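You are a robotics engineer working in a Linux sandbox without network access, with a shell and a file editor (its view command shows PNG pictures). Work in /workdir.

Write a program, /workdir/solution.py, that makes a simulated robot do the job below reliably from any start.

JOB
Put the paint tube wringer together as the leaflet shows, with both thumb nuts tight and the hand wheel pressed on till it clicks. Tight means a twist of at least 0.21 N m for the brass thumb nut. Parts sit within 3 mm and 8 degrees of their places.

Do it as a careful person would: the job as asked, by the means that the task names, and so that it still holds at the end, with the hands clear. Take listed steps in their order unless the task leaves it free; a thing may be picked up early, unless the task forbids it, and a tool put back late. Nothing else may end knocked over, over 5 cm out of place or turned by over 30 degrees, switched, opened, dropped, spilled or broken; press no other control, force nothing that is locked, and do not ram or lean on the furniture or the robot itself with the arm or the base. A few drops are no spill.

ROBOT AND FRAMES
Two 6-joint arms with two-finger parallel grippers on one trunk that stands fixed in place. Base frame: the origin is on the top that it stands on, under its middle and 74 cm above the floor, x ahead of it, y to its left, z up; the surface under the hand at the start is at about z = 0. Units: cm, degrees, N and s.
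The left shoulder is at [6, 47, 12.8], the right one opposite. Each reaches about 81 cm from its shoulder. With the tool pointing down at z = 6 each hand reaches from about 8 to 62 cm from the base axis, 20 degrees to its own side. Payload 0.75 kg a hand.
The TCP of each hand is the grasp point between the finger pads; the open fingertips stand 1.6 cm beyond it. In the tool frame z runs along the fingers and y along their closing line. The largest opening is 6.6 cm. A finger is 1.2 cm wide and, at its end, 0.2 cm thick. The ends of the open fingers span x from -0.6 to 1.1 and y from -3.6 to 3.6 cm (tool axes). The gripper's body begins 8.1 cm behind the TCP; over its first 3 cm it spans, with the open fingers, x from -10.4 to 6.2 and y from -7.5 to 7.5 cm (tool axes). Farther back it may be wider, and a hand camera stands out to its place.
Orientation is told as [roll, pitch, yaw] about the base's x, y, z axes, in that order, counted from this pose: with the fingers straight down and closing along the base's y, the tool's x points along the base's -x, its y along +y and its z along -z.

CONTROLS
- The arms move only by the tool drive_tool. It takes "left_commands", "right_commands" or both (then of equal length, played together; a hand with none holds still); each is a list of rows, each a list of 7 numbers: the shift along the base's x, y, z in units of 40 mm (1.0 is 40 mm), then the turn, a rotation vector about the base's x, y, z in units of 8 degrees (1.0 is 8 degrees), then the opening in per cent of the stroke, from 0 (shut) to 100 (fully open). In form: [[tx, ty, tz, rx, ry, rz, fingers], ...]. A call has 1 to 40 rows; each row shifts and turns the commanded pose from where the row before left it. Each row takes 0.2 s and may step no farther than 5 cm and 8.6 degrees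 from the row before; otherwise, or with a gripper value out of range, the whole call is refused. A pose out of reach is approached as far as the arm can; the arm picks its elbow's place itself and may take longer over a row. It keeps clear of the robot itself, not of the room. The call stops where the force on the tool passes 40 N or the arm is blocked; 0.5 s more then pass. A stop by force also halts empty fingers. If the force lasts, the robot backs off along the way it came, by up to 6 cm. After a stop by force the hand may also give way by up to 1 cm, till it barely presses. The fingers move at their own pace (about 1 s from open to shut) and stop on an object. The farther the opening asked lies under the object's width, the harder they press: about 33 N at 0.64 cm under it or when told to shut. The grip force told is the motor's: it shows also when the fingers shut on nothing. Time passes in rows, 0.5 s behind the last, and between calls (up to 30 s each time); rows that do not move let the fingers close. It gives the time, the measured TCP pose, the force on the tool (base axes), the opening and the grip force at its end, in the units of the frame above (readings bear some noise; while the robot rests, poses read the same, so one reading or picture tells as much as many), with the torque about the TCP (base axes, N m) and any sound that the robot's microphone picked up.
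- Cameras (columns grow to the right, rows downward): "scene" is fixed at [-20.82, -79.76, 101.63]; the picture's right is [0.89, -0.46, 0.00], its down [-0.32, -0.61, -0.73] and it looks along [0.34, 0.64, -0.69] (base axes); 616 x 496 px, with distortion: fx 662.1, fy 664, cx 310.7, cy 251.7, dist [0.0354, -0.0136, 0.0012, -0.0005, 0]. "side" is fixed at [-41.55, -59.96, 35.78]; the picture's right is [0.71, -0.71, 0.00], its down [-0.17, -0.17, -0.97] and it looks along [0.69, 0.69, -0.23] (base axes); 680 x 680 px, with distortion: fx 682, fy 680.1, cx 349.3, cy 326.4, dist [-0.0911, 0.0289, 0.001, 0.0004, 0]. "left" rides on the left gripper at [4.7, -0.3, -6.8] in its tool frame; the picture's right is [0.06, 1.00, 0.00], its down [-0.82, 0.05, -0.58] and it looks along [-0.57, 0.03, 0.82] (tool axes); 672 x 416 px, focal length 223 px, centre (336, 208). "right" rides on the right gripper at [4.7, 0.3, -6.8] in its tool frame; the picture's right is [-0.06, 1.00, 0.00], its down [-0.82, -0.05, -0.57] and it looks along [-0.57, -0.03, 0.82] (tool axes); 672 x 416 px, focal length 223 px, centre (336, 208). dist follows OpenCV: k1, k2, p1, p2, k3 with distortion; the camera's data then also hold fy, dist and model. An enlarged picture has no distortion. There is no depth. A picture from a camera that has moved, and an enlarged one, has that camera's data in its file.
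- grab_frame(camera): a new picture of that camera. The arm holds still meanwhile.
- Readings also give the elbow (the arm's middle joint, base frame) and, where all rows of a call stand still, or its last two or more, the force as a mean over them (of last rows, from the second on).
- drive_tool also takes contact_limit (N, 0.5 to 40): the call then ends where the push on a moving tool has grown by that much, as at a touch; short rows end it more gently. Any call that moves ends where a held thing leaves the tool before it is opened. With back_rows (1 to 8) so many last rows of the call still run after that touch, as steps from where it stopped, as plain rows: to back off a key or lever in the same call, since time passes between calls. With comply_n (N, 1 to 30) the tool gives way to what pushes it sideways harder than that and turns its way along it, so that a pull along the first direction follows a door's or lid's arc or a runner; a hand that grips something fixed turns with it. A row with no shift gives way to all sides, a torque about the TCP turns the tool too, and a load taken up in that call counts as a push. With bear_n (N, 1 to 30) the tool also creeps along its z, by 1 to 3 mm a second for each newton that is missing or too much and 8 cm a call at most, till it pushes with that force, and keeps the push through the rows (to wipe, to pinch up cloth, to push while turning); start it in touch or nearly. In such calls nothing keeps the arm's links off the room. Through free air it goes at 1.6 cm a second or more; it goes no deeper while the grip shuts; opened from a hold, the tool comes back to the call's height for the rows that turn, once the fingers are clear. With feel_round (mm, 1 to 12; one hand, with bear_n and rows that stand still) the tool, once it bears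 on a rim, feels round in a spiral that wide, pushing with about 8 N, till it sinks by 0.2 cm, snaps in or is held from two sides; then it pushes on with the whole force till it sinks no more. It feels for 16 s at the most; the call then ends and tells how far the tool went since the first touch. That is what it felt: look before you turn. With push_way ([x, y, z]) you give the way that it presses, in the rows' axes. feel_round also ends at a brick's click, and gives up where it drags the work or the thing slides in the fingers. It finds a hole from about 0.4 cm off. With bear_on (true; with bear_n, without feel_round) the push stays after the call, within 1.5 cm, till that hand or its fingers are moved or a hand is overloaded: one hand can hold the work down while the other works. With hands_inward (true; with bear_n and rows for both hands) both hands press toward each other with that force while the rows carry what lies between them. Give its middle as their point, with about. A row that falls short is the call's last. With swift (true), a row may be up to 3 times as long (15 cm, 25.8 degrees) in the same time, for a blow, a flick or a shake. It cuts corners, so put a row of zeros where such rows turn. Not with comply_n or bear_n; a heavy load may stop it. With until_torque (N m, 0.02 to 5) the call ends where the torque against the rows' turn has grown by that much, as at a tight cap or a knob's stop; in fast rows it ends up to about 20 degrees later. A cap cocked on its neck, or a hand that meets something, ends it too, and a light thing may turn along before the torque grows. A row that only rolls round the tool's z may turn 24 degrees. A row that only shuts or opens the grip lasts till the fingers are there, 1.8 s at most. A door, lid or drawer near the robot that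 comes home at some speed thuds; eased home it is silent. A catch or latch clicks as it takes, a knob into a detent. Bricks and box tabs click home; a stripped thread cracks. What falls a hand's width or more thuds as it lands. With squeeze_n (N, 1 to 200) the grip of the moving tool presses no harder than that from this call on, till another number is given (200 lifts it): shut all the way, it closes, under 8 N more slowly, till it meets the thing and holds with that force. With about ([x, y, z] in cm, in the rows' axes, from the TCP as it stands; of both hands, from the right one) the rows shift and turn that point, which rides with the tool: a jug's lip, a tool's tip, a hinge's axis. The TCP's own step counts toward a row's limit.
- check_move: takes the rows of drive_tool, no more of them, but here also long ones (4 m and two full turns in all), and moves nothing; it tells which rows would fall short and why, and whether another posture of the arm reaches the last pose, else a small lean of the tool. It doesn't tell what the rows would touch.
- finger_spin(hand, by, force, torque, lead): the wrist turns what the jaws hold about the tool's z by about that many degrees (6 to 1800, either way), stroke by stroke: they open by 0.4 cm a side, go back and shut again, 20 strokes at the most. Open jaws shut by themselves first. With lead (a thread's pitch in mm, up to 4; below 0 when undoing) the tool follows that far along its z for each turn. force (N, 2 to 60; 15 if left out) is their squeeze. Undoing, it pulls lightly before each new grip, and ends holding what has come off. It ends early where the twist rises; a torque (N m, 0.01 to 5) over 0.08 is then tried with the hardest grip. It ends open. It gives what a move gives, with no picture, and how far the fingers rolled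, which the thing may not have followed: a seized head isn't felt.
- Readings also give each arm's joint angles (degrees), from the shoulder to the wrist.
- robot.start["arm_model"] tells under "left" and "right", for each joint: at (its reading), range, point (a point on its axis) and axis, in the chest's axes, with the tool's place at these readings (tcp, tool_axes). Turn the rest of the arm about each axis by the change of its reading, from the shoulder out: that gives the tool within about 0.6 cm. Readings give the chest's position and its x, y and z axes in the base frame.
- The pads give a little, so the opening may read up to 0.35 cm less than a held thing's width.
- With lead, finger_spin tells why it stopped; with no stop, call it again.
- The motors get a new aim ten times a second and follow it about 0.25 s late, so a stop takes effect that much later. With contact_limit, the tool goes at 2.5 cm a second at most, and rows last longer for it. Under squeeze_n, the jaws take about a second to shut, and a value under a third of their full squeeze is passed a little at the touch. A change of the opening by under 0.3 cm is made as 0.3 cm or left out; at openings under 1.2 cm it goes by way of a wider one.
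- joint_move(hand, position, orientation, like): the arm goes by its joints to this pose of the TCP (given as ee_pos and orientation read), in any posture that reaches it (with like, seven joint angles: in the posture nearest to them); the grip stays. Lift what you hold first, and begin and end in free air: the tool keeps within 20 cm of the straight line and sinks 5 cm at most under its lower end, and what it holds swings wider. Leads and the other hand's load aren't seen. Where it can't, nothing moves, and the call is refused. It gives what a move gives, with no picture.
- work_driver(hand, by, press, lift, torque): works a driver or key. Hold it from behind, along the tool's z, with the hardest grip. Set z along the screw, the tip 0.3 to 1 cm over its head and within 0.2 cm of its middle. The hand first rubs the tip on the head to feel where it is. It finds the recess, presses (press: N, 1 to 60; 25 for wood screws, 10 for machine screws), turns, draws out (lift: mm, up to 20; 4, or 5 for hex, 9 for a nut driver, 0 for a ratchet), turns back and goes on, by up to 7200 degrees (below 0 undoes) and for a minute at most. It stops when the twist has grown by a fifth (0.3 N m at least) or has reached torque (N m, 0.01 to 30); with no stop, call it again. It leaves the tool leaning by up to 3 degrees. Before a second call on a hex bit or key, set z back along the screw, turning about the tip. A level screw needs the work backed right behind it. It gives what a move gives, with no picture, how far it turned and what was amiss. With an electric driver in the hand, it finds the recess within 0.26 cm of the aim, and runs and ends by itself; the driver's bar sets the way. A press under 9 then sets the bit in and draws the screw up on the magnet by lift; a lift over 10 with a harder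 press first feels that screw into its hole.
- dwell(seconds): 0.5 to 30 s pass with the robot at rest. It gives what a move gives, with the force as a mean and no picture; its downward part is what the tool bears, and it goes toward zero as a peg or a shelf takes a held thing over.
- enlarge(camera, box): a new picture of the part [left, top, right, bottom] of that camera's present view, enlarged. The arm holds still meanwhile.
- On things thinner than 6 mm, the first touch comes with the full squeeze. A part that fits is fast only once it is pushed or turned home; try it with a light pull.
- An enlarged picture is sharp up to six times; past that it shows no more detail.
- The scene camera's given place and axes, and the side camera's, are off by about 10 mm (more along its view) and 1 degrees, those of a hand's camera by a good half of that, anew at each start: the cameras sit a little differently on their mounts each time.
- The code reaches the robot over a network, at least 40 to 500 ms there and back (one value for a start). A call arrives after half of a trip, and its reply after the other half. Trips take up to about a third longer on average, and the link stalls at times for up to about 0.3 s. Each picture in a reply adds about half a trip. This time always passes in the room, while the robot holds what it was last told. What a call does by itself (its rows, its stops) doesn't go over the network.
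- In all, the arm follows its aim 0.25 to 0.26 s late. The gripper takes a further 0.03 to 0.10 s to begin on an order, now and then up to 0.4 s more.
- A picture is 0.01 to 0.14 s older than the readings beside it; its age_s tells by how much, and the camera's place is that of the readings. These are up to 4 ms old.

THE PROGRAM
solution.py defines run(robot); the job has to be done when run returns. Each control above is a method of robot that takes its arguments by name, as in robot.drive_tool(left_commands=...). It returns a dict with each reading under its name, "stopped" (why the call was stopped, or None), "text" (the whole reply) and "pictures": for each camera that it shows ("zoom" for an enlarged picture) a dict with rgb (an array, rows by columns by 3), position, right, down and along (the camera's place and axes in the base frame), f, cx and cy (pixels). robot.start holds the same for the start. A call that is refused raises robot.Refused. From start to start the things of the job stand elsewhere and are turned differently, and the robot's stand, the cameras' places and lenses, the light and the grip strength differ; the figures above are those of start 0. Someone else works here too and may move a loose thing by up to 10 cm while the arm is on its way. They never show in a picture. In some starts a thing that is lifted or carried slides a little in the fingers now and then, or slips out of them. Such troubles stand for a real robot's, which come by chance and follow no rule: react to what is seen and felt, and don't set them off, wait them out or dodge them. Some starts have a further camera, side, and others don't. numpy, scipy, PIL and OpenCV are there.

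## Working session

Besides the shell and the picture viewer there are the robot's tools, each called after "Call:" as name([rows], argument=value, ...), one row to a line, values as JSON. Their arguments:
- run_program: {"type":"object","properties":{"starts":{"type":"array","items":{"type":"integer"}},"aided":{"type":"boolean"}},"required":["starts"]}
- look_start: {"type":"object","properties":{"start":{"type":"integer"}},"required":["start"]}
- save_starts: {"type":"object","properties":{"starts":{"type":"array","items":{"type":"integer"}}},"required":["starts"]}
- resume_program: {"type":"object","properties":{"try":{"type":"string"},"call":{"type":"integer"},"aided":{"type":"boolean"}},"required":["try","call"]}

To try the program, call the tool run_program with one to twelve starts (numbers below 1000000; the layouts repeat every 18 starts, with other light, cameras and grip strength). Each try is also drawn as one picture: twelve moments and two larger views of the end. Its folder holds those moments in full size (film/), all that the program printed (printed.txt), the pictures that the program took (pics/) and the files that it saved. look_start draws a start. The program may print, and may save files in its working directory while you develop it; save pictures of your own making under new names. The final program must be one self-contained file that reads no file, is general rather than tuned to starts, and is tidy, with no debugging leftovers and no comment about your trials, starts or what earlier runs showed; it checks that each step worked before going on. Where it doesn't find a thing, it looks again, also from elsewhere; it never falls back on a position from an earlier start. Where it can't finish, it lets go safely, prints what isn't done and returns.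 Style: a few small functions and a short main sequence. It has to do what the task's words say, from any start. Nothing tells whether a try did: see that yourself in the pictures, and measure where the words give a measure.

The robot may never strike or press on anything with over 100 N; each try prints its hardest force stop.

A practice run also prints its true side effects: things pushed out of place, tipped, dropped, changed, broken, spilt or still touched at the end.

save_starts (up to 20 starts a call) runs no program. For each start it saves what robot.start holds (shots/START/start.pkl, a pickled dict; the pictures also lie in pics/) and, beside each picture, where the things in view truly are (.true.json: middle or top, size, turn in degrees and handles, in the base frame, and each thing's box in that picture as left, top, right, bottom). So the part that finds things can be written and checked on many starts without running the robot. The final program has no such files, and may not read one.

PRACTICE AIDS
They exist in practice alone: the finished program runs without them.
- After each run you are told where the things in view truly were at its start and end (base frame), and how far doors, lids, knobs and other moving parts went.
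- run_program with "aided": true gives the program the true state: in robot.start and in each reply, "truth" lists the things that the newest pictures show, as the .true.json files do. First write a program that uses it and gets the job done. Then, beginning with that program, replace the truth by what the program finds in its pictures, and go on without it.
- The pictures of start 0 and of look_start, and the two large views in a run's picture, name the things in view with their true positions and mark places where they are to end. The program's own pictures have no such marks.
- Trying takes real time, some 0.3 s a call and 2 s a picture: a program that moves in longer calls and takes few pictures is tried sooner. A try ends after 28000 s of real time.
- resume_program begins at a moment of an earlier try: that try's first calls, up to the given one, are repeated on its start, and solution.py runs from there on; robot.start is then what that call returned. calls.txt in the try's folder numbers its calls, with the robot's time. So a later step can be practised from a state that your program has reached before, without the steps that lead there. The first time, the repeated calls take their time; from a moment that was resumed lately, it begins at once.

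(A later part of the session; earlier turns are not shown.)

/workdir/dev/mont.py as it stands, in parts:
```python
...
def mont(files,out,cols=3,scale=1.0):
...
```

Call:
run_program(starts=[0,1], aided=true)

```text
start 0: the program crashed; ended at 45 s after 35 calls; force stops 0; side effects: none; picture: runs/007_start0/film.png
truly, at the start (base frame, cm): brass roller middle [25.0, 28.2, 2.4], turned -54.0 degrees; steel roller middle [31.5, 29.0, 2.4], turned -55.0 degrees; white spacer block middle [19.7, 12.4, 0.7], turned 11.0 degrees; red pressure block middle [22.6, -14.8, 1.3], turned -112.0 degrees; white spacer block middle [19.5, -9.8, 0.7], turned -176.0 degrees; red pressure block middle [17.2, -24.1, 0.7], turned 146.0 degrees; bridge plate middle [39.5, 29.0, 1.8], turned -90.0 degrees; tube bed middle [39.4, -4.3, 3.0], turned -109.0 degrees; brass thumb nut middle [10.3, 0.6, 0.7], turned -158.0 degrees; brass thumb nut middle [31.5, -20.9, 1.3], turned 115.0 degrees; hand wheel middle [47.0, -21.3, 1.7], turned 150.0 degrees; wringer frame middle [29.0, 9.0, 6.5], turned -90.0 degrees; wringer board middle [33.0, 9.0, 1.3], turned -90.0 degrees; wringer leaflet middle [58.6, 6.8, 13.3], turned -88.0 degrees
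truly, at the end (base frame, cm): brass roller middle [25.0, 28.2, 2.4], turned -54.0 degrees; steel roller middle [31.5, 29.0, 2.4], turned -55.0 degrees; white spacer block middle [19.7, 12.4, 0.7], turned 11.0 degrees; red pressure block middle [22.6, -14.8, 1.3], turned -112.0 degrees; white spacer block middle [19.5, -9.8, 0.7], turned -176.0 degrees; red pressure block middle [17.2, -24.1, 0.7], turned 146.0 degrees; bridge plate middle [39.5, 29.0, 1.8], turned -90.0 degrees; tube bed middle [39.4, -4.3, 3.0], turned -109.0 degrees; brass thumb nut middle [10.3, 0.6, 0.7], turned -158.0 degrees; brass thumb nut middle [31.5, -20.9, 1.3], turned 115.0 degrees; hand wheel middle [47.0, -21.3, 1.7], turned 150.0 degrees; wringer frame middle [29.0, 9.0, 6.5], turned -90.0 degrees; wringer board middle [33.0, 9.0, 1.3], turned -90.0 degrees; dipper cup middle [17.1, -12.0, -32.2], turned -90.0 degrees; wringer leaflet middle [58.6, 6.8, 13.3], turned -88.0 degrees; color wheel palette middle [27.1, 9.0, -31.8], turned -90.0 degrees
Traceback (most recent call last):
  File "solution.py", line 84, in run
    try: main(robot)
         ~~~~^^^^^^^
  File "solution.py", line 105, in main
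    around(R,at('white spacer block',1),(30,90,130),6,'white',d=7,h=3.5)
    ~~~~~~^^^^^^^^^^^^^^^^^^^^^^^^^^^^^^^^^^^^^^^^^^^^^^^^^^^^^^^^^^^^^^
  File "solution.py", line 93, in around
    A.go([A.p[0],A.p[1],13]); A.go([*(p-f*d)[:2],13],ori(yaw=yaw))
    ~~~~^^^^^^^^^^^^^^^^^^^^
  File "solution.py", line 60, in go
    s.send(qs,'go',**kw)
    ~~~~~~^^^^^^^^^^^^^^
  File "solution.py", line 46, in send
    s.read(s.robot.drive_tool(**{s.name+'_commands':[[float(x) for x in r] for r in rows]},**kw))
           ~~~~~~~~~~~~~~~~~~^^^^^^^^^^^^^^^^^^^^^^^^^^^^^^^^^^^^^^^^^^^^^^^^^^^^^^^^^^^^^^^^^^^
Refused: row 1 steps farther than a row can; nothing moved

start 1: the program crashed; ended at 36 s after 25 calls; force stops 0; side effects: none; picture: runs/007_start1/film.png
truly, at the start (base frame, cm): brass roller middle [25.0, 28.2, 2.4], turned -54.0 degrees; steel roller middle [31.5, 29.0, 2.4], turned -56.0 degrees; white spacer block middle [17.0, 3.4, 0.7], turned -153.0 degrees; red pressure block middle [10.0, -13.7, 0.7], turned 137.0 degrees; white spacer block middle [20.1, -9.5, 0.8], turned -100.0 degrees; red pressure block middle [11.5, -23.8, 0.7], turned -179.0 degrees; bridge plate middle [39.5, 29.0, 1.8], turned -90.0 degrees; tube bed middle [41.1, -6.0, 3.0], turned -70.0 degrees; brass thumb nut middle [12.6, 3.7, 0.7], turned 175.0 degrees; brass thumb nut middle [31.8, -20.8, 1.3], turned -15.0 degrees; hand wheel middle [37.3, -17.9, 2.1], turned -2.0 degrees; wringer frame middle [29.0, 9.0, 6.5], turned -90.0 degrees; wringer board middle [33.0, 9.0, 1.3], turned -90.0 degrees; wringer leaflet middle [57.9, -1.2, 13.3], turned -88.0 degrees
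truly, at the end (base frame, cm): brass roller middle [25.0, 28.2, 2.4], turned -54.0 degrees; steel roller middle [31.5, 29.0, 2.4], turned -56.0 degrees; white spacer block middle [17.0, 3.4, 0.7], turned -153.0 degrees; red pressure block middle [10.0, -13.7, 0.7], turned 137.0 degrees; white spacer block middle [20.1, -9.5, 0.8], turned -100.0 degrees; red pressure block middle [11.5, -23.8, 0.7], turned -179.0 degrees; bridge plate middle [39.5, 29.0, 1.8], turned -90.0 degrees; tube bed middle [41.1, -6.0, 3.0], turned -70.0 degrees; brass thumb nut middle [12.6, 3.7, 0.7], turned 175.0 degrees; brass thumb nut middle [31.8, -20.8, 1.3], turned -15.0 degrees; hand wheel middle [37.3, -17.9, 2.1], turned -2.0 degrees; wringer frame middle [29.0, 9.0, 6.5], turned -90.0 degrees; wringer board middle [33.0, 9.0, 1.3], turned -90.0 degrees; blue painting t-shirt middle [22.5, -67.4, 2.8], its own corners (two of the hem, then the upper outer ends) [[28.8, -69.2, 0.2], [25.9, -60.5, 0.2], [22.9, -57.8, 0.1], [26.9, -75.6, 0.1]], the middle of its top edge [12.6, -65.3, 0.2], 20% lying open; saucer leaflet middle [62.8, 56.5, 13.3], turned -90.0 degrees; wringer leaflet middle [57.9, -1.2, 13.3], turned -88.0 degrees
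Traceback (most recent call last):
  File "solution.py", line 84, in run
    try: main(robot)
         ~~~~^^^^^^^
  File "solution.py", line 112, in main
    around(L,at(n),(0,-45),2.5,n,d=2,h=6.5)
    ~~~~~~^^^^^^^^^^^^^^^^^^^^^^^^^^^^^^^^^
  File "solution.py", line 95, in around
    A.go([A.p[0],A.p[1],13])
    ~~~~^^^^^^^^^^^^^^^^^^^^
  File "solution.py", line 60, in go
    s.send(qs,'go',**kw)
    ~~~~~~^^^^^^^^^^^^^^
  File "solution.py", line 46, in send
    s.read(s.robot.drive_tool(**{s.name+'_commands':[[float(x) for x in r] for r in rows]},**kw))
           ~~~~~~~~~~~~~~~~~~^^^^^^^^^^^^^^^^^^^^^^^^^^^^^^^^^^^^^^^^^^^^^^^^^^^^^^^^^^^^^^^^^^^
Refused: row 1 steps farther than a row can; nothing moved
```

```bash
cd /workdir; python3 - <<'E'
import pickle,sys
sys.path.insert(0,'dev'); from mont import mont
S=pickle.load(open('runs/007_start0/log.pkl','rb'))[1]
f=[s['rgb'][...,::-1].copy() for s in S]
mont(f[:6],'v/a.png',3,.9); mont(f[6:],'v/b.png',3,.9)
E
```

```text
(no output)
```

View /workdir/v/a.png

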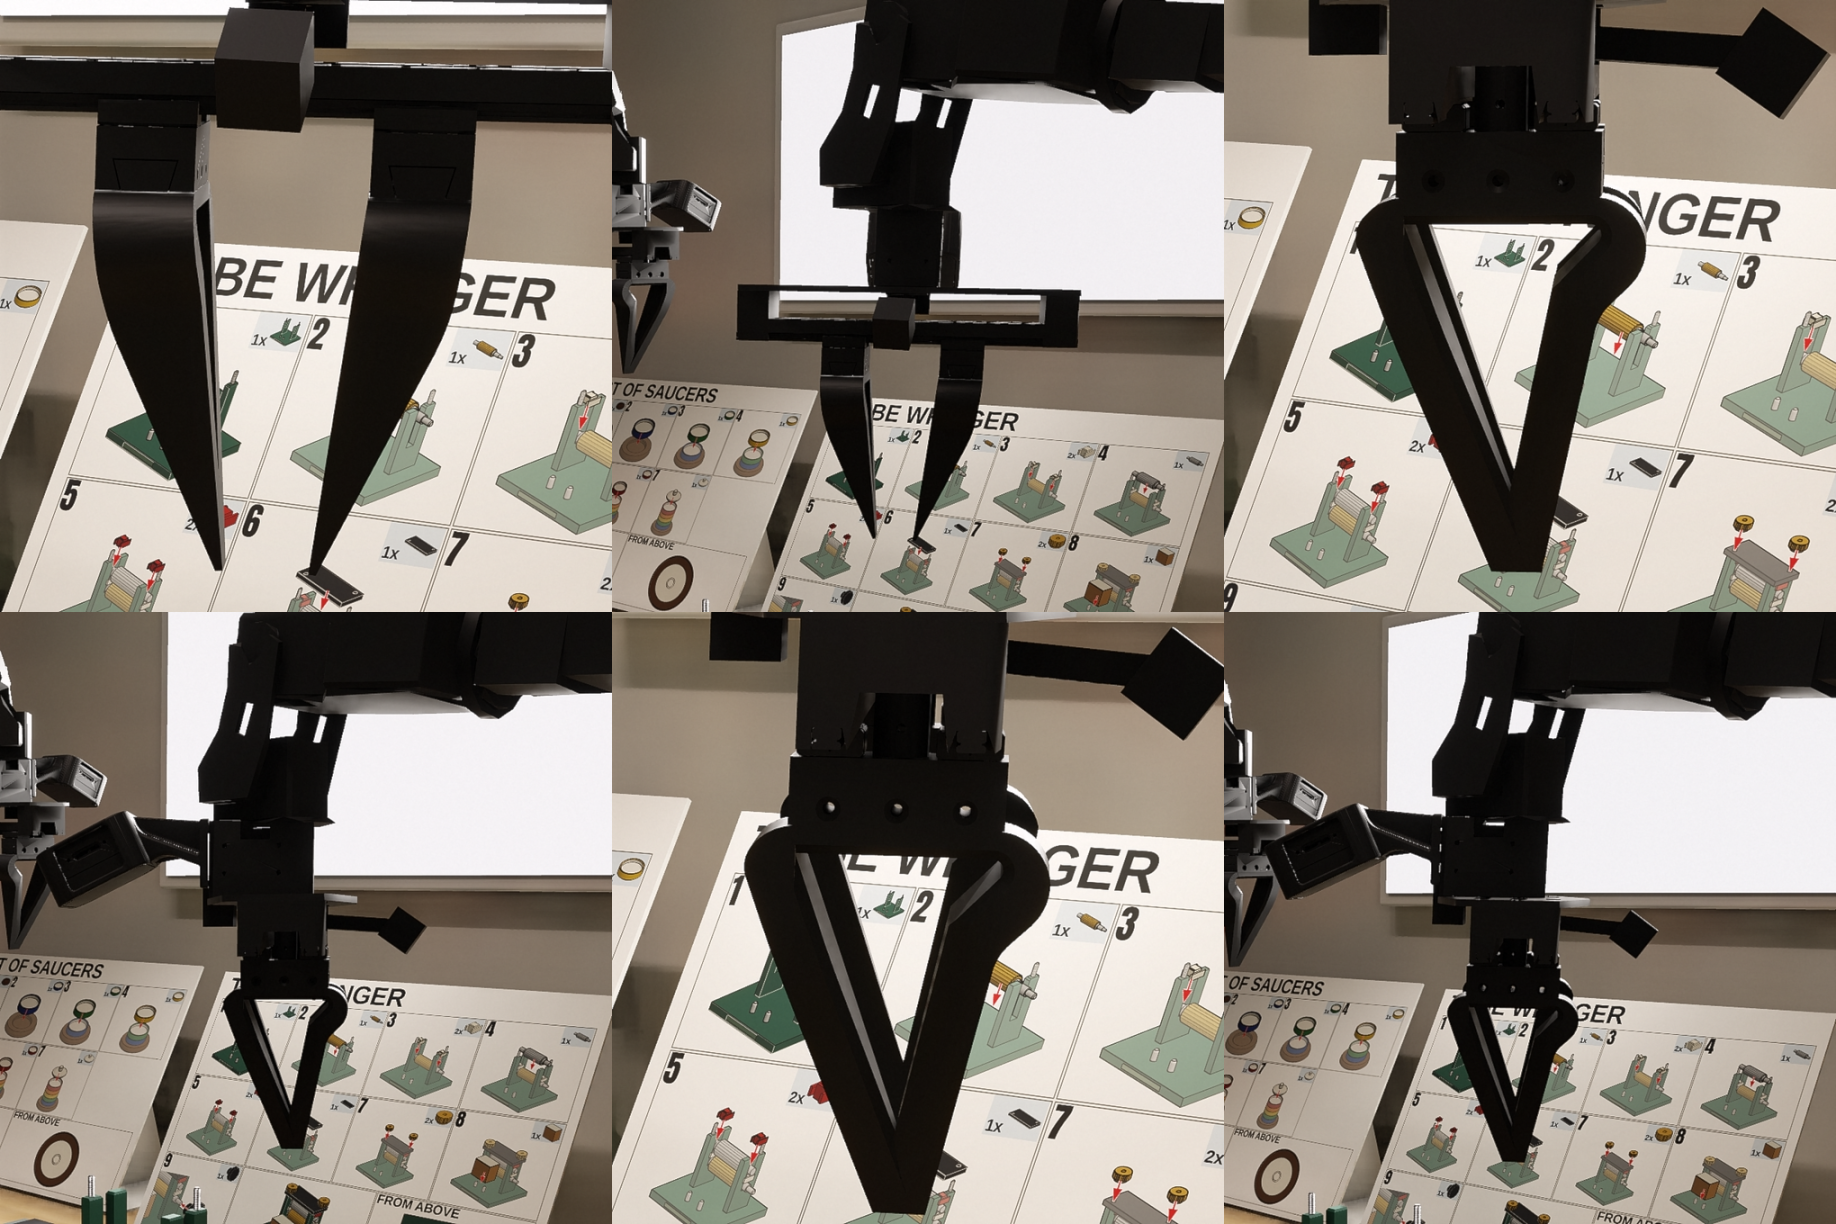

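View /workdir/v/b.png

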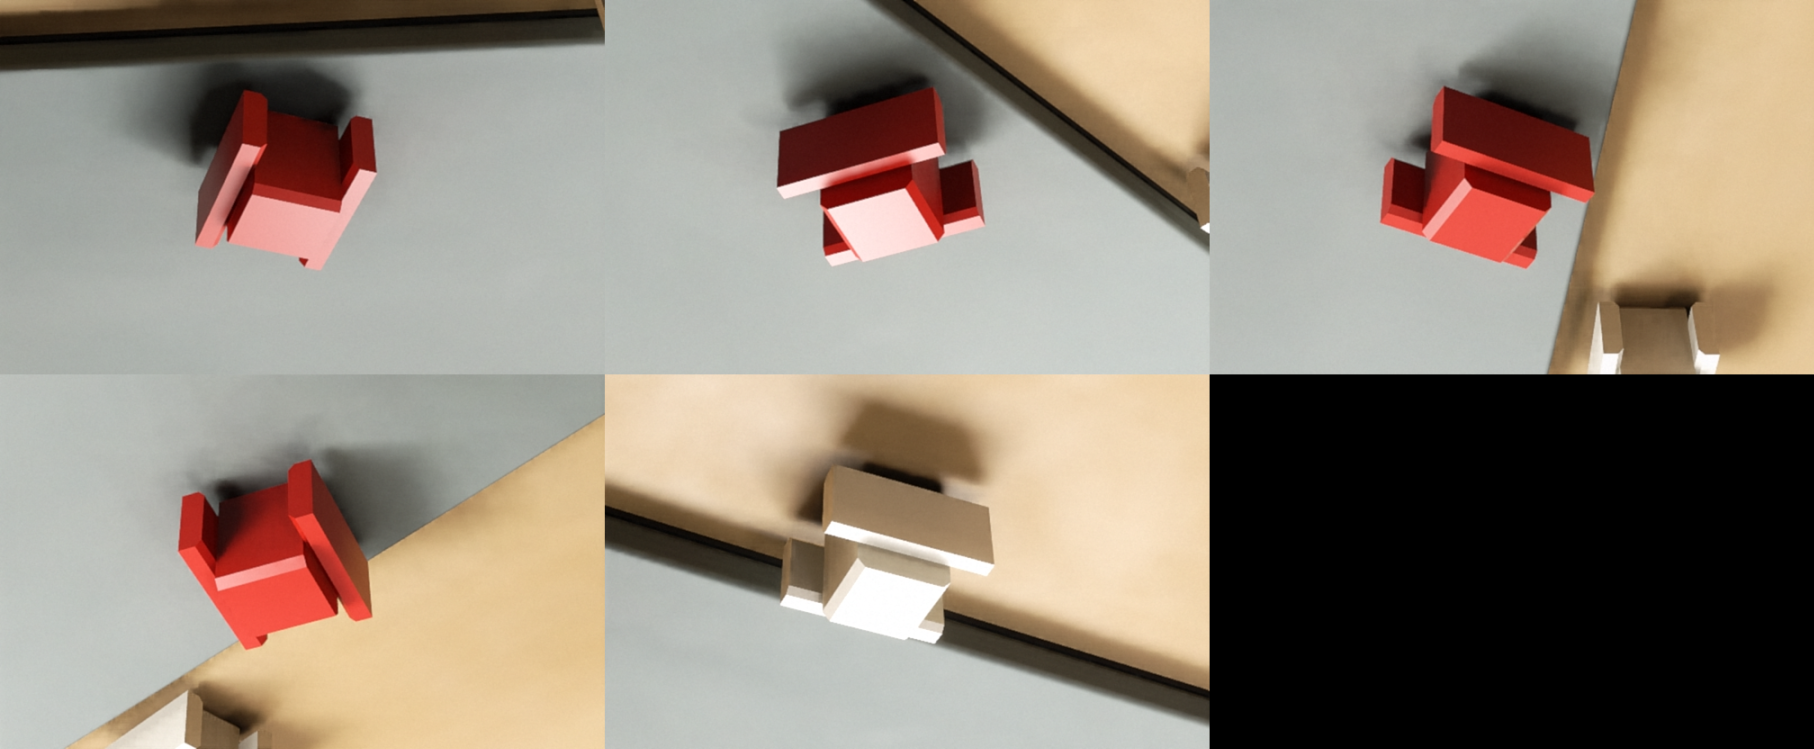

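```bash
cd /workdir; ls; ls dev runs v; wc -l dev/*.py; cat dev/geo.py
```

```text
dev
pics
runs
shots
solution.py
start0
v
dev:
an1.py
an2.py
an3.py
base0.py
base1.py
bundle.py
f1.py
f2.py
f3.py
f4.py
f5.py
frame_fit.pkl
frame_fit2.pkl
geo.py
kin0.py
mont.py
viz.py

runs:
002_start0
003_start0
004_start0
004_start1
004_start4
005_start0
005_start2
006_start0
006_start1
007_start0
007_start1

v:
a.png
b.png
left0.png
left1.png
right0.png
right1.png
scene0.png
scene1.png
   21 dev/an1.py
   29 dev/an2.py
   12 dev/an3.py
   31 dev/base0.py
   82 dev/base1.py
   37 dev/bundle.py
   12 dev/f1.py
   28 dev/f2.py
   33 dev/f3.py
   19 dev/f4.py
   23 dev/f5.py
  214 dev/geo.py
   27 dev/kin0.py
   15 dev/mont.py
   13 dev/viz.py
  596 total
import cv2
import numpy as np
from scipy.spatial import ConvexHull
from scipy.spatial.transform import Rotation

X, Y, Z = np.eye(3)


# ---------------------------------------------------------------- poses

def unit(v):
    return v / np.linalg.norm(v, axis=-1, keepdims=True)


def turn(axis, degrees):
    return Rotation.from_rotvec(np.radians(degrees) * np.asarray(axis, float)).as_matrix()


def rotvec(R):
    return Rotation.from_matrix(R).as_rotvec()


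def pose(p=(0, 0, 0), R=np.eye(3)):
    T = np.eye(4)
    T[:3, :3], T[:3, 3] = R, p
    return T


def inv(T):
    return pose(-T[:3, :3].T @ T[:3, 3], T[:3, :3].T)


def apply(T, points):
    return np.asarray(points, float) @ T[:3, :3].T + T[:3, 3]


def twist(T):
    """A pose as six numbers: shift and rotation vector."""
    return np.r_[T[:3, 3], rotvec(T[:3, :3])]


def untwist(v):
    return pose(v[:3], Rotation.from_rotvec(v[3:]).as_matrix())


# ---------------------------------------------------------------- shapes

def box(x, y, z):
    return np.array([(a, b, c) for a in x for b in y for c in z], float)


def lathe(rings, at=(0, 0), sides=40):
    """Corners of a convex round body about z, from (height, radius) pairs."""
    a = np.arange(sides) * 2 * np.pi / sides
    return np.vstack([np.c_[at[0] + r * np.cos(a), at[1] + r * np.sin(a), np.full(sides, z)] for z, r in rings])


class Shape:
    """A union of convex bodies, with points along its edges to compare with pictures."""

    def __init__(self, bodies, spacing, holes=(), plain=()):
        hulls = [ConvexHull(b) for b in [*bodies, *plain]]
        self.corners = np.vstack([h.points[h.vertices] for h in hulls])
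        self.planes = [np.unique(h.equations.round(6), axis=0) for h in hulls]
        rows = [self.edge_points(h, spacing) for h in hulls[:len(bodies)]]
        rows = np.vstack(rows) if rows else np.zeros((0, 12))
        rows = rows[self.stands_out(rows)]
        for centre, radius, up in holes:
            a = np.linspace(0, 2 * np.pi, int(12 * radius / spacing) + 8, endpoint=False)
            out = np.c_[np.cos(a), np.sin(a), 0 * a]
            rows = np.vstack([rows, np.c_[centre + radius * out, np.cross(Z, out), np.tile(np.r_[0, 0, up, 0, 0, up], (len(a), 1))]])
        self.points, self.along, self.n1, self.n2 = np.split(rows, 4, axis=1)
        bend = (self.n1 * self.n2).sum(1)
        self.sharp = (bend < 0.915) | (bend > 0.999999)

    @staticmethod
    def edge_points(hull, spacing):
        rows, normals = [], hull.equations[:, :3]
        for i, (corners, beside) in enumerate(zip(hull.simplices, hull.neighbors)):
            for k, j in enumerate(beside):
                if j > i and normals[i] @ normals[j] < 0.9999:
                    a, b = hull.points[np.delete(corners, k)]
                    n = int(np.linalg.norm(b - a) / spacing + (0.618 * len(rows)) % 1) or int(len(rows) % 2 == 0)
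                    t = (np.arange(n)[:, None] + 0.5) / max(n, 1)
                    rows.append(np.c_[a + t * (b - a), np.tile(np.r_[unit(b - a), normals[i], normals[j]], (n, 1))])
        return np.vstack(rows)

    def stands_out(self, rows):
        """Tells the edges of the union from those that are buried or lie flush with another body."""
        p, along, n1, n2 = np.split(rows, 4, axis=1)
        filled = 0
        for a in (np.arange(16) + 0.5) * np.pi / 8:
            filled = filled + self.inside(p + 0.01 * (np.cos(a) * n1 + np.sin(a) * np.cross(along, n1)))
        covered = self.inside(p + 0.01 * unit(n1 + n2))
        return (filled < 16) & ((filled != 8) | (~covered & ((n1 * n2).sum(1) > 0.9)))

    def inside(self, points, margin=0.0):
        hit = np.zeros(len(points), bool)
        for planes in self.planes:
            hit |= (points @ planes[:, :3].T + planes[:, 3]).max(1) < margin
        return hit

    def hides(self, eye, points, margin=-0.015):
        """Which of the points this shape hides from the eye (all in its own axes)."""
        hidden = np.zeros(len(points), bool)
        for planes in self.planes:
            start = planes[:, :3] @ eye + planes[:, 3] - margin
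            rate = (points - eye) @ planes[:, :3].T
            t = -start / np.where(abs(rate) < 1e-9, 1e-9, rate)
            hidden |= np.where(rate < 0, t, 0).max(1) < np.where(rate >= 0, t, 1).min(1).clip(max=1)
        return hidden

    def facing(self, eye):
        """Edge points that show from the eye if nothing is in the way, and which of them are outline."""
        a, b = ((eye - self.points) * self.n1).sum(1) > 0, ((eye - self.points) * self.n2).sum(1) > 0
        return (a != b) | (a & b & self.sharp), a != b


# ---------------------------------------------------------------- pictures

class View:
    """One picture. Poses that are fitted to it are in the camera's axes."""

    def __init__(self, picture):
        self.rgb = np.ascontiguousarray(picture['rgb'])
        self.f, self.centre = picture['f'], np.array([picture['cx'], picture['cy']]) - 0.5
        self.size = np.array(self.rgb.shape[1::-1])
        self.tone = np.sqrt(self.rgb.astype(np.float32) / np.float32(max(np.percentile(self.rgb[::4, ::4], 90), 60)) + 0.01)
        self.blurred = {}

    def smooth(self, sigma):
        if sigma not in self.blurred:
            self.blurred[sigma] = cv2.GaussianBlur(self.tone, (0, 0), sigma)
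        return self.blurred[sigma]

    def project(self, points):
        return self.centre + self.f * points[..., :2] / np.maximum(points[..., 2:], 0.3)

    def ray(self, pixel):
        d = (np.asarray(pixel, float) - self.centre) / self.f
        return np.concatenate([d, np.ones_like(d[..., :1])], -1)

    def within(self, pixels, border=3):
        return ((pixels > border) & (pixels < self.size - 1 - border)).all(-1)


def shown(view, shape, T, others=(), most=700):
    """Indices of the shape's edge points that the view shows at pose T, among other (shape, pose, margin)."""
    eye = inv(T)[:3, 3]
    index = np.flatnonzero(shape.facing(eye)[0])
    index = index[view.within(view.project(apply(T, shape.points[index])))]
    if len(index) > 2 * most:
        index = index[np.linspace(0, len(index) - 1, 2 * most).astype(int)]
    index = index[~shape.hides(eye, shape.points[index])]
    for other, U, margin in others:
        index = index[~other.hides(inv(U)[:3, 3], apply(inv(U) @ T, shape.points[index]), margin)]
    return index


def trace(view, shape, T, index):
    """Pixels of edge points, the directions across the edges, and how far each moves across per twist of the shape."""
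    p = shape.points[index]
    c = apply(T, p)
    uv = view.project(c)
    along = unit(view.project(c + 0.01 * shape.along[index] @ T[:3, :3].T) - uv + 1e-12)
    across = along[:, ::-1] * [-1, 1]
    g = view.f / c[:, 2:] * np.c_[across, -(across * c[:, :2]).sum(1) / c[:, 2]] @ T[:3, :3]
    return uv, across, np.c_[g, np.cross(p, g)]


def steps_across(view, uv, across, reach):
    """Offsets along each point's cross line, and the strength of the colour step there (zero off the peaks)."""
    stride = max(1.0, reach / 12)
    s = np.arange(-int(reach / stride) - 2, int(reach / stride) + 3) * stride
    image = view.smooth(round(0.7 * stride, 1))
    profile = 0
    for side in (-2 * stride, 0, 2 * stride):
        at = (uv + side * across[:, ::-1] * [-1, 1])[:, None] + s[:, None] * across[:, None]
        profile = profile + cv2.remap(image, at.astype(np.float32), None, cv2.INTER_LINEAR, borderMode=cv2.BORDER_REPLICATE)
    g = np.linalg.norm(profile[:, 2:] - profile[:, :-2], axis=2) / 3
    a, b, c = g[:, :-2], g[:, 1:-1], g[:, 2:]
    peak = (b > a) & (b >= c)
    offset = s[2:-2] + stride * 0.5 * (a - c) / np.minimum(a - 2 * b + c, -1e-9) * peak
    return offset, peak * b ** 2 / (b ** 2 + 0.05 ** 2)


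def fit(view, shape, T, others=(), reaches=(16, 8, 4, 2.5), prior=None):
    """Moves pose T till the shape's edges lie on the picture's. Gives the pose and the share of edge that agrees.
    prior is (pose, six spreads in the shape's axes) and holds what the picture leaves open."""
    base, spread = prior or (T, [3, 3, 3, 0.5, 0.5, 0.5])
    hold = 1 / np.asarray(spread, float) ** 2
    for reach in reaches:
        index = shown(view, shape, T, others)
        if len(index) < 12:
            return T, 0.0
        uv, across, _ = trace(view, shape, T, index)
        offset, strength = steps_across(view, uv, across, reach)
        for sigma in reach * np.array([0.6, 0.5, 0.4, 0.3, 0.3]):
            now, _, J = trace(view, shape, T, index)
            miss = offset - ((now - uv) * across).sum(1)[:, None]
            like = strength * np.exp(-0.5 * (miss / sigma) ** 2)
            share = like / (like.sum(1, keepdims=True) + 0.15)
            w = 0.3 / sigma ** 2
            H = w * (J.T * share.sum(1)) @ J + np.diag(hold)
            T = T @ untwist(np.linalg.solve(H, w * J.T @ (share * miss).sum(1) - hold * twist(inv(base) @ T)))
    return T, agreement(view, shape, T, shown(view, shape, T, others))


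def agreement(view, shape, T, index):
    if len(index) < 12:
        return 0.0
    uv, across, _ = trace(view, shape, T, index)
    offset, strength = steps_across(view, uv, across, 3)
    return float((strength * np.exp(-0.5 * (offset / 1.2) ** 2)).max(1).mean())
```

```bash
cd /workdir; cat dev/kin0.py dev/base1.py dev/bundle.py dev/viz.py dev/mont.py dev/f4.py
```

```text
import numpy as np
from scipy.spatial.transform import Rotation as Rot
R0=np.diag([-1.,1,-1])
def ori(roll=0,pitch=0,yaw=0):
    return Rot.from_euler('xyz',[roll,pitch,yaw],degrees=True).as_matrix()@R0
def rx(a): c,s=np.cos(a),np.sin(a); return np.array([[1,0,0],[0,c,-s],[0,s,c]])
def ry(a): c,s=np.cos(a),np.sin(a); return np.array([[c,0,s],[0,1,0],[-s,0,c]])
def rz(a): c,s=np.cos(a),np.sin(a); return np.array([[c,-s,0],[s,c,0],[0,0,1]])
L1,L2,L3=30.594,30.0,20.0
T=np.array([[0,0,1.],[0,1,0],[-1,0,0]])  # tool axes in flange axes (x along)
def ik(S,p,R):
    w=p-L3*R[:,2]-S
    az=np.arctan2(w[1],w[0]); r=np.hypot(w[0],w[1]); d=np.hypot(r,w[2])
    el=np.arctan2(w[2],r)
    a=np.arccos(np.clip((L1**2+d*d-L2**2)/(2*L1*d),-1,1)); b=np.arccos(np.clip((L1**2+L2**2-d*d)/(2*L1*L2),-1,1))
    q2=-(el+a); q3=np.pi-b
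    M=(rz(az)@ry(q2+q3)).T@R@T.T
    q5=np.arccos(np.clip(M[0,0],-1,1)); q4=np.arctan2(M[1,0],-M[2,0]); q6=np.arctan2(M[0,1],M[0,2])
    return np.array([az,q2,q3,q4,q5,q6])
def fk(S,q):
    A=rz(q[0])@ry(q[1]); B=A@ry(q[2]); C=B@rx(q[3])@ry(q[4])@rx(q[5])
    return S+L1*A[:,0]+L2*B[:,0]+L3*C[:,0],C@T
def jac(S,q):
    A0=rz(q[0]); A=A0@ry(q[1]); B=A@ry(q[2]); B4=B@rx(q[3]); C=B4@ry(q[4])
    e=S+L1*A[:,0]; w=e+L2*B[:,0]; p=w+L3*C[:,0]
    ax=[np.array([0,0,1.]),A0[:,1],A0[:,1],B[:,0],B4[:,1],C[:,0]]; pt=[S,S,e,w,w,w]
    return np.array([np.r_[np.cross(a,p-o),a] for a,o in zip(ax,pt)]).T
import numpy as np
from scipy.spatial.transform import Rotation as Rot
R0=np.diag([-1.,1,-1])
def ori(roll=0,pitch=0,yaw=0):
    return Rot.from_euler('xyz',[roll,pitch,yaw],degrees=True).as_matrix()@R0
def rx(a): c,s=np.cos(a),np.sin(a); return np.array([[1,0,0],[0,c,-s],[0,s,c]])
def ry(a): c,s=np.cos(a),np.sin(a); return np.array([[c,0,s],[0,1,0],[-s,0,c]])
def rz(a): c,s=np.cos(a),np.sin(a); return np.array([[c,-s,0],[s,c,0],[0,0,1]])
L1,L2,L3=30.594,30.0,20.0
T=np.array([[0,0,1.],[0,1,0],[-1,0,0]])  # tool axes in flange axes (x along)
def ik(S,p,R):
    w=p-L3*R[:,2]-S
    az=np.arctan2(w[1],w[0]); r=np.hypot(w[0],w[1]); d=np.hypot(r,w[2])
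    el=np.arctan2(w[2],r)
    a=np.arccos(np.clip((L1**2+d*d-L2**2)/(2*L1*d),-1,1)); b=np.arccos(np.clip((L1**2+L2**2-d*d)/(2*L1*L2),-1,1))
    q2=-(el+a); q3=np.pi-b
    M=(rz(az)@ry(q2+q3)).T@R@T.T
    q5=np.arccos(np.clip(M[0,0],-1,1)); q4=np.arctan2(M[1,0],-M[2,0]); q6=np.arctan2(M[0,1],M[0,2])
    return np.array([az,q2,q3,q4,q5,q6])
def fk(S,q):
    A=rz(q[0])@ry(q[1]); B=A@ry(q[2]); C=B@rx(q[3])@ry(q[4])@rx(q[5])
    return S+L1*A[:,0]+L2*B[:,0]+L3*C[:,0],C@T
def jac(S,q):
    A0=rz(q[0]); A=A0@ry(q[1]); B=A@ry(q[2]); B4=B@rx(q[3]); C=B4@ry(q[4])
    e=S+L1*A[:,0]; w=e+L2*B[:,0]; p=w+L3*C[:,0]
    ax=[np.array([0,0,1.]),A0[:,1],A0[:,1],B[:,0],B4[:,1],C[:,0]]; pt=[S,S,e,w,w,w]
    return np.array([np.r_[np.cross(a,p-o),a] for a,o in zip(ax,pt)]).T
import pickle,time
LOG=[]; SHOTS=[]
BAND=np.radians([.19,1.12,.55,.21,.31,.2])
def rv(R): return Rot.from_matrix(R).as_rotvec()
def mat(v): return Rot.from_rotvec(v).as_matrix()
class Arm:
    def __init__(s,robot,name):
        s.robot=robot; s.name=name; s.grip=100
        s.S=np.array([6,47. if name=='left' else -47,12.8])
        s.read(robot.start); s.cmd=s.q.copy(); s.side=np.zeros(6)
    def read(s,r):
        s.r=r; s.p=np.array(r[s.name+'_ee_pos']); s.R=ori(*r[s.name+'_orientation']); s.q=ik(s.S,s.p,s.R)
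        s.w=r[s.name+'_width']; s.F=np.array(r[s.name+'_contact_force'])
    def send(s,qs,tag='',**kw):
        p,R=fk(s.S,s.cmd); rows=[]
        for q in qs:
            p2,R2=fk(s.S,q); rows.append([*((p2-p)/4),*(np.degrees(rv(R2@R.T))/8),s.grip]); p,R=p2,R2
        q0=s.q; c0=s.cmd
        s.read(s.robot.drive_tool(**{s.name+'_commands':[[float(x) for x in r] for r in rows]},**kw))
        s.cmd=np.array(qs[-1]); dq=s.q-q0
        s.side=np.where(abs(dq)>np.radians(.12),np.sign(dq),np.clip(s.side+(s.cmd-c0)/BAND,-1,1))
        LOG.append((s.name,tag,s.cmd.copy(),s.q.copy(),s.side.copy(),s.F,s.w,s.r['stopped'],s.r['clock']))
    def go(s,p,R=None,grip=None,step=3.5,**kw):
        R=s.R if R is None else R
        if grip is not None: s.grip=grip
        p=np.array(p,float); d=p-s.p; w=rv(R@s.R.T)
        n=int(max(1,np.ceil(np.linalg.norm(d)/step),np.ceil(np.degrees(np.linalg.norm(w))/5.5)))
        Q=[s.q]+[ik(s.S,s.p+d*k/n,mat(w*k/n)@s.R) for k in range(1,n+1)]
        off=s.cmd-s.q-s.side*BAND
        side=s.side; qs=[]
        for a,b in zip(Q,Q[1:]):
            side=np.clip(side+4*(b-a)/BAND,-1,1); qs.append(b+off+side*BAND*.8)
        s.send(qs,'go',**kw)
    def settle(s,p,R,tol=.03,n=8):
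        qt=ik(s.S,np.array(p,float),R)
        for i in range(n):
            err=np.linalg.norm(s.p-p)
            if err<tol: break
            e=qt-s.q
            act=abs(e)*np.array([45,20,35,20,20,3])>tol*.6
            s.send([s.cmd+act*(e*.9+(np.sign(e)-s.side)*BAND*.75)],'settle')
        print('settle',i,np.round(s.p-p,2),np.round(np.degrees(rv(s.R@R.T)),1))
    def shot(s,pt=None,k=1,tag='',uv=None):
        if k==1: r=s.robot.grab_frame(camera=s.name); pic=r['pictures'][s.name]
        else:
            sg=1 if s.name=='left' else -1
            if uv is None:
                c=s.p+s.R@np.array([4.7,-.3*sg,-6.8]); ax=s.R@np.array([[.06*sg,1,0],[-.82,.05*sg,-.58],[-.57,.03*sg,.82]]).T
                v=ax.T@(np.array(pt)-c); uv=np.array([336,208])+222.6*v[:2]/v[2]
            w,h=336/k,208/k
            u=np.clip(uv,[w,h],[672-w,416-h])
            r=s.robot.enlarge(camera=s.name,box=[round(u[0]-w),round(u[1]-h),round(u[0]+w),round(u[1]+h)]); pic=r['pictures']['zoom']
        SHOTS.append(dict(pic,hand=s.name,tag=tag,p=s.p,R=s.R,q=s.q,side=s.side,w=s.w,keys=list(r.keys()),truth=r.get('truth')))
def dump():
    pickle.dump((LOG,SHOTS),open('log.pkl','wb'))
from viz import *
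from scipy.spatial import cKDTree
def bundle(build,P,free,views,Ts,others=None,rounds=((6,4),(4,3),(3,2.5),(2.5,2.5),(2.5,2.5)),verbose=True):
    P=dict(P); Ts=list(Ts)
    for reaches in rounds:
        S=build(**P); D=[]
        for n in free:
            S2=build(**{**P,n:P[n]+.004})
            f=lambda s:np.c_[s.points,(s.n1+s.n2)*2,abs(s.along)*2]
            d,j=cKDTree(f(S2)).query(f(S)); v=S2.points[j]-S.points; v-=(v*S2.along[j]).sum(1,keepdims=True)*S2.along[j]
            v[np.linalg.norm(v,axis=1)>.012]=0
            D.append(v/.004)
        D=np.array(D); H=np.eye(len(free))*1; g=np.zeros(len(free)); sc=[]
        for k,v in enumerate(views):
            o=others[k] if others else ()
            Ts[k],a=fit(v,S,Ts[k],o,reaches); sc.append(a)
            if a<.3: continue
            idx=shown(v,S,Ts[k],o,most=2000); uv,ac,J=trace(v,S,Ts[k],idx); off,st=steps_across(v,uv,ac,reaches[-1])
            like=st*np.exp(-.5*(off/(reaches[-1]*.5))**2); sh=like/(like.sum(1,keepdims=True)+.15); w=sh.sum(1); r=(sh*off).sum(1)
            K=(D[:,idx]*J[None,:,:3]).sum(2).T
            A=(J.T*w)@J+np.eye(6)*1e-3; B=(J.T*w)@K; 
            H+=(K.T*w)@K-B.T@np.linalg.solve(A,B); g+=K.T@r-B.T@np.linalg.solve(A,J.T@r)
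        d=np.linalg.solve(H,g)
        for n,x in zip(free,d): P[n]+=x
    sd=np.sqrt(np.diag(np.linalg.inv(H)))*2
    if verbose: print({n:(round(float(P[n]),3),round(float(s),3)) for n,s in zip(free,sd)}); print('scores',np.round(sc,2))
    return P,Ts
def shift_search(view,shape,T,others=(),rng=40):
    idx=shown(view,shape,T,others); uv,ac,_=trace(view,shape,T,idx)
    im=view.smooth(2.0); gx,gy=cv2.Sobel(im,-1,1,0)/4,cv2.Sobel(im,-1,0,1)/4
    best=[]
    sh=np.mgrid[-rng:rng+1:3,-rng:rng+1:3].reshape(2,-1).T
    at=(uv[None]+sh[:,None]).astype(np.float32)
    g=cv2.remap(gx,at,None,cv2.INTER_NEAREST)*ac[:,:1]+cv2.remap(gy,at,None,cv2.INTER_NEAREST)*ac[:,1:]
    g=(g*g).sum(2); s=(g/(g+.03**2)).mean(1); d=sh[s.argmax()]
    c=uv.mean(0); a,b=unit(view.ray(c)),unit(view.ray(c+d))
    return untwist(np.r_[0,0,0,np.cross(a,b)])@T
import cv2,numpy as np
from geo import *
def draw(view,items,others=(),scale=1,im=None):
    if im is None: im=cv2.resize(view.rgb[...,::-1],None,fx=scale,fy=scale,interpolation=cv2.INTER_CUBIC)
    for k,(shape,T) in enumerate(items):
        idx=shown(view,shape,T,others,most=5000)
        for u in view.project(apply(T,shape.points[idx])):
            u=(u+.5)*scale-.5
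            cv2.circle(im,(int(round(u[0]*8)),int(round(u[1]*8))),6,[(255,0,255),(0,0,255),(255,128,0),(0,200,255)][k%4],-1,cv2.LINE_AA,3)
    return im
def campose(s):
    R=np.c_[s['right'],s['down'],s['along']]; u,_,v=np.linalg.svd(R)
    return pose(s['position'],u@v)
import sys,cv2,numpy as np
def mont(files,out,cols=3,scale=1.0):
    ims=[cv2.imread(f) if isinstance(f,str) else f for f in files]
    h=max(i.shape[0] for i in ims); w=max(i.shape[1] for i in ims)
    o=[]
    for f,i in zip(files,ims):
        c=np.zeros((h,w,3),np.uint8); c[:i.shape[0],:i.shape[1]]=i
        if isinstance(f,str): cv2.putText(c,f.split('/')[-1][:-4],(4,16),0,0.55,(0,255,255),2)
        o.append(c)
    while len(o)%cols: o.append(np.zeros((h,w,3),np.uint8))
    m=np.vstack([np.hstack(o[i:i+cols]) for i in range(0,len(o),cols)])
    if scale!=1: m=cv2.resize(m,None,fx=scale,fy=scale,interpolation=cv2.INTER_AREA)
    cv2.imwrite(out,m)
if __name__=='__main__':
    mont(sys.argv[4:],sys.argv[1],int(sys.argv[2]),float(sys.argv[3]))
import sys; sys.path.insert(0,'dev')
from bundle import *; from mont import mont
import pickle,json,time
def frame(zb,x0,hw,hs,yp,ht,zt,zs,sx,xd,yd,zd,cz,cx,cy,rs,rs2,cs,rd,rd2,cd,zst,r,bx=6.5,by=7.5):
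    B=[np.vstack([box((-bx,bx),(-by,by),(.6+r,))]+[box((-bx+i,bx-i),(-by+i,by-i),(z,)) for i,z in [(r-r*np.cos(a),zb-r+r*np.sin(a)) for a in np.radians([0,22.5,45,67.5,90])]])]
    for s in (1,-1):
        y=s*yp
        B.append(box((x0-hs,x0+hs),(y-ht,y+ht),(zb,zs)))
        for e in (1,-1):
            B.append(np.vstack([box((x0+e*hs,x0+e*hw),(y-ht,y+ht),(zb,zt-cz)),box((x0+e*(hs+cx),x0+e*hw),(y-ht+cy,y+ht-cy),(zt,))]))
        B.append(lathe([(zt,rs),(zst-cs,rs),(zst,rs2)],(x0-s*sx,y),24))
        B.append(lathe([(zb,rd),(zd-cd,rd),(zd,rd2)],(xd,s*yd),24))
    return Shape(B,.15)
if __name__=='__main__':
    P,T,M=pickle.load(open('dev/frame_fit.pkl','rb'))
    V=[View(s) for st in (0,2) for s in pickle.load(open(f'runs/005_start{st}/log.pkl','rb'))[1][8:]]
    P.update(r=.2,zb=1.8,zst=12.29,bx=6.5,by=7.5)
    P,T=bundle(frame,P,[k for k in P if k not in('zb','by')],V,T,rounds=[(3,2.5)]*3+[(2,)]*2)
    pickle.dump((P,T,M),open('dev/frame_fit2.pkl','wb'))
```

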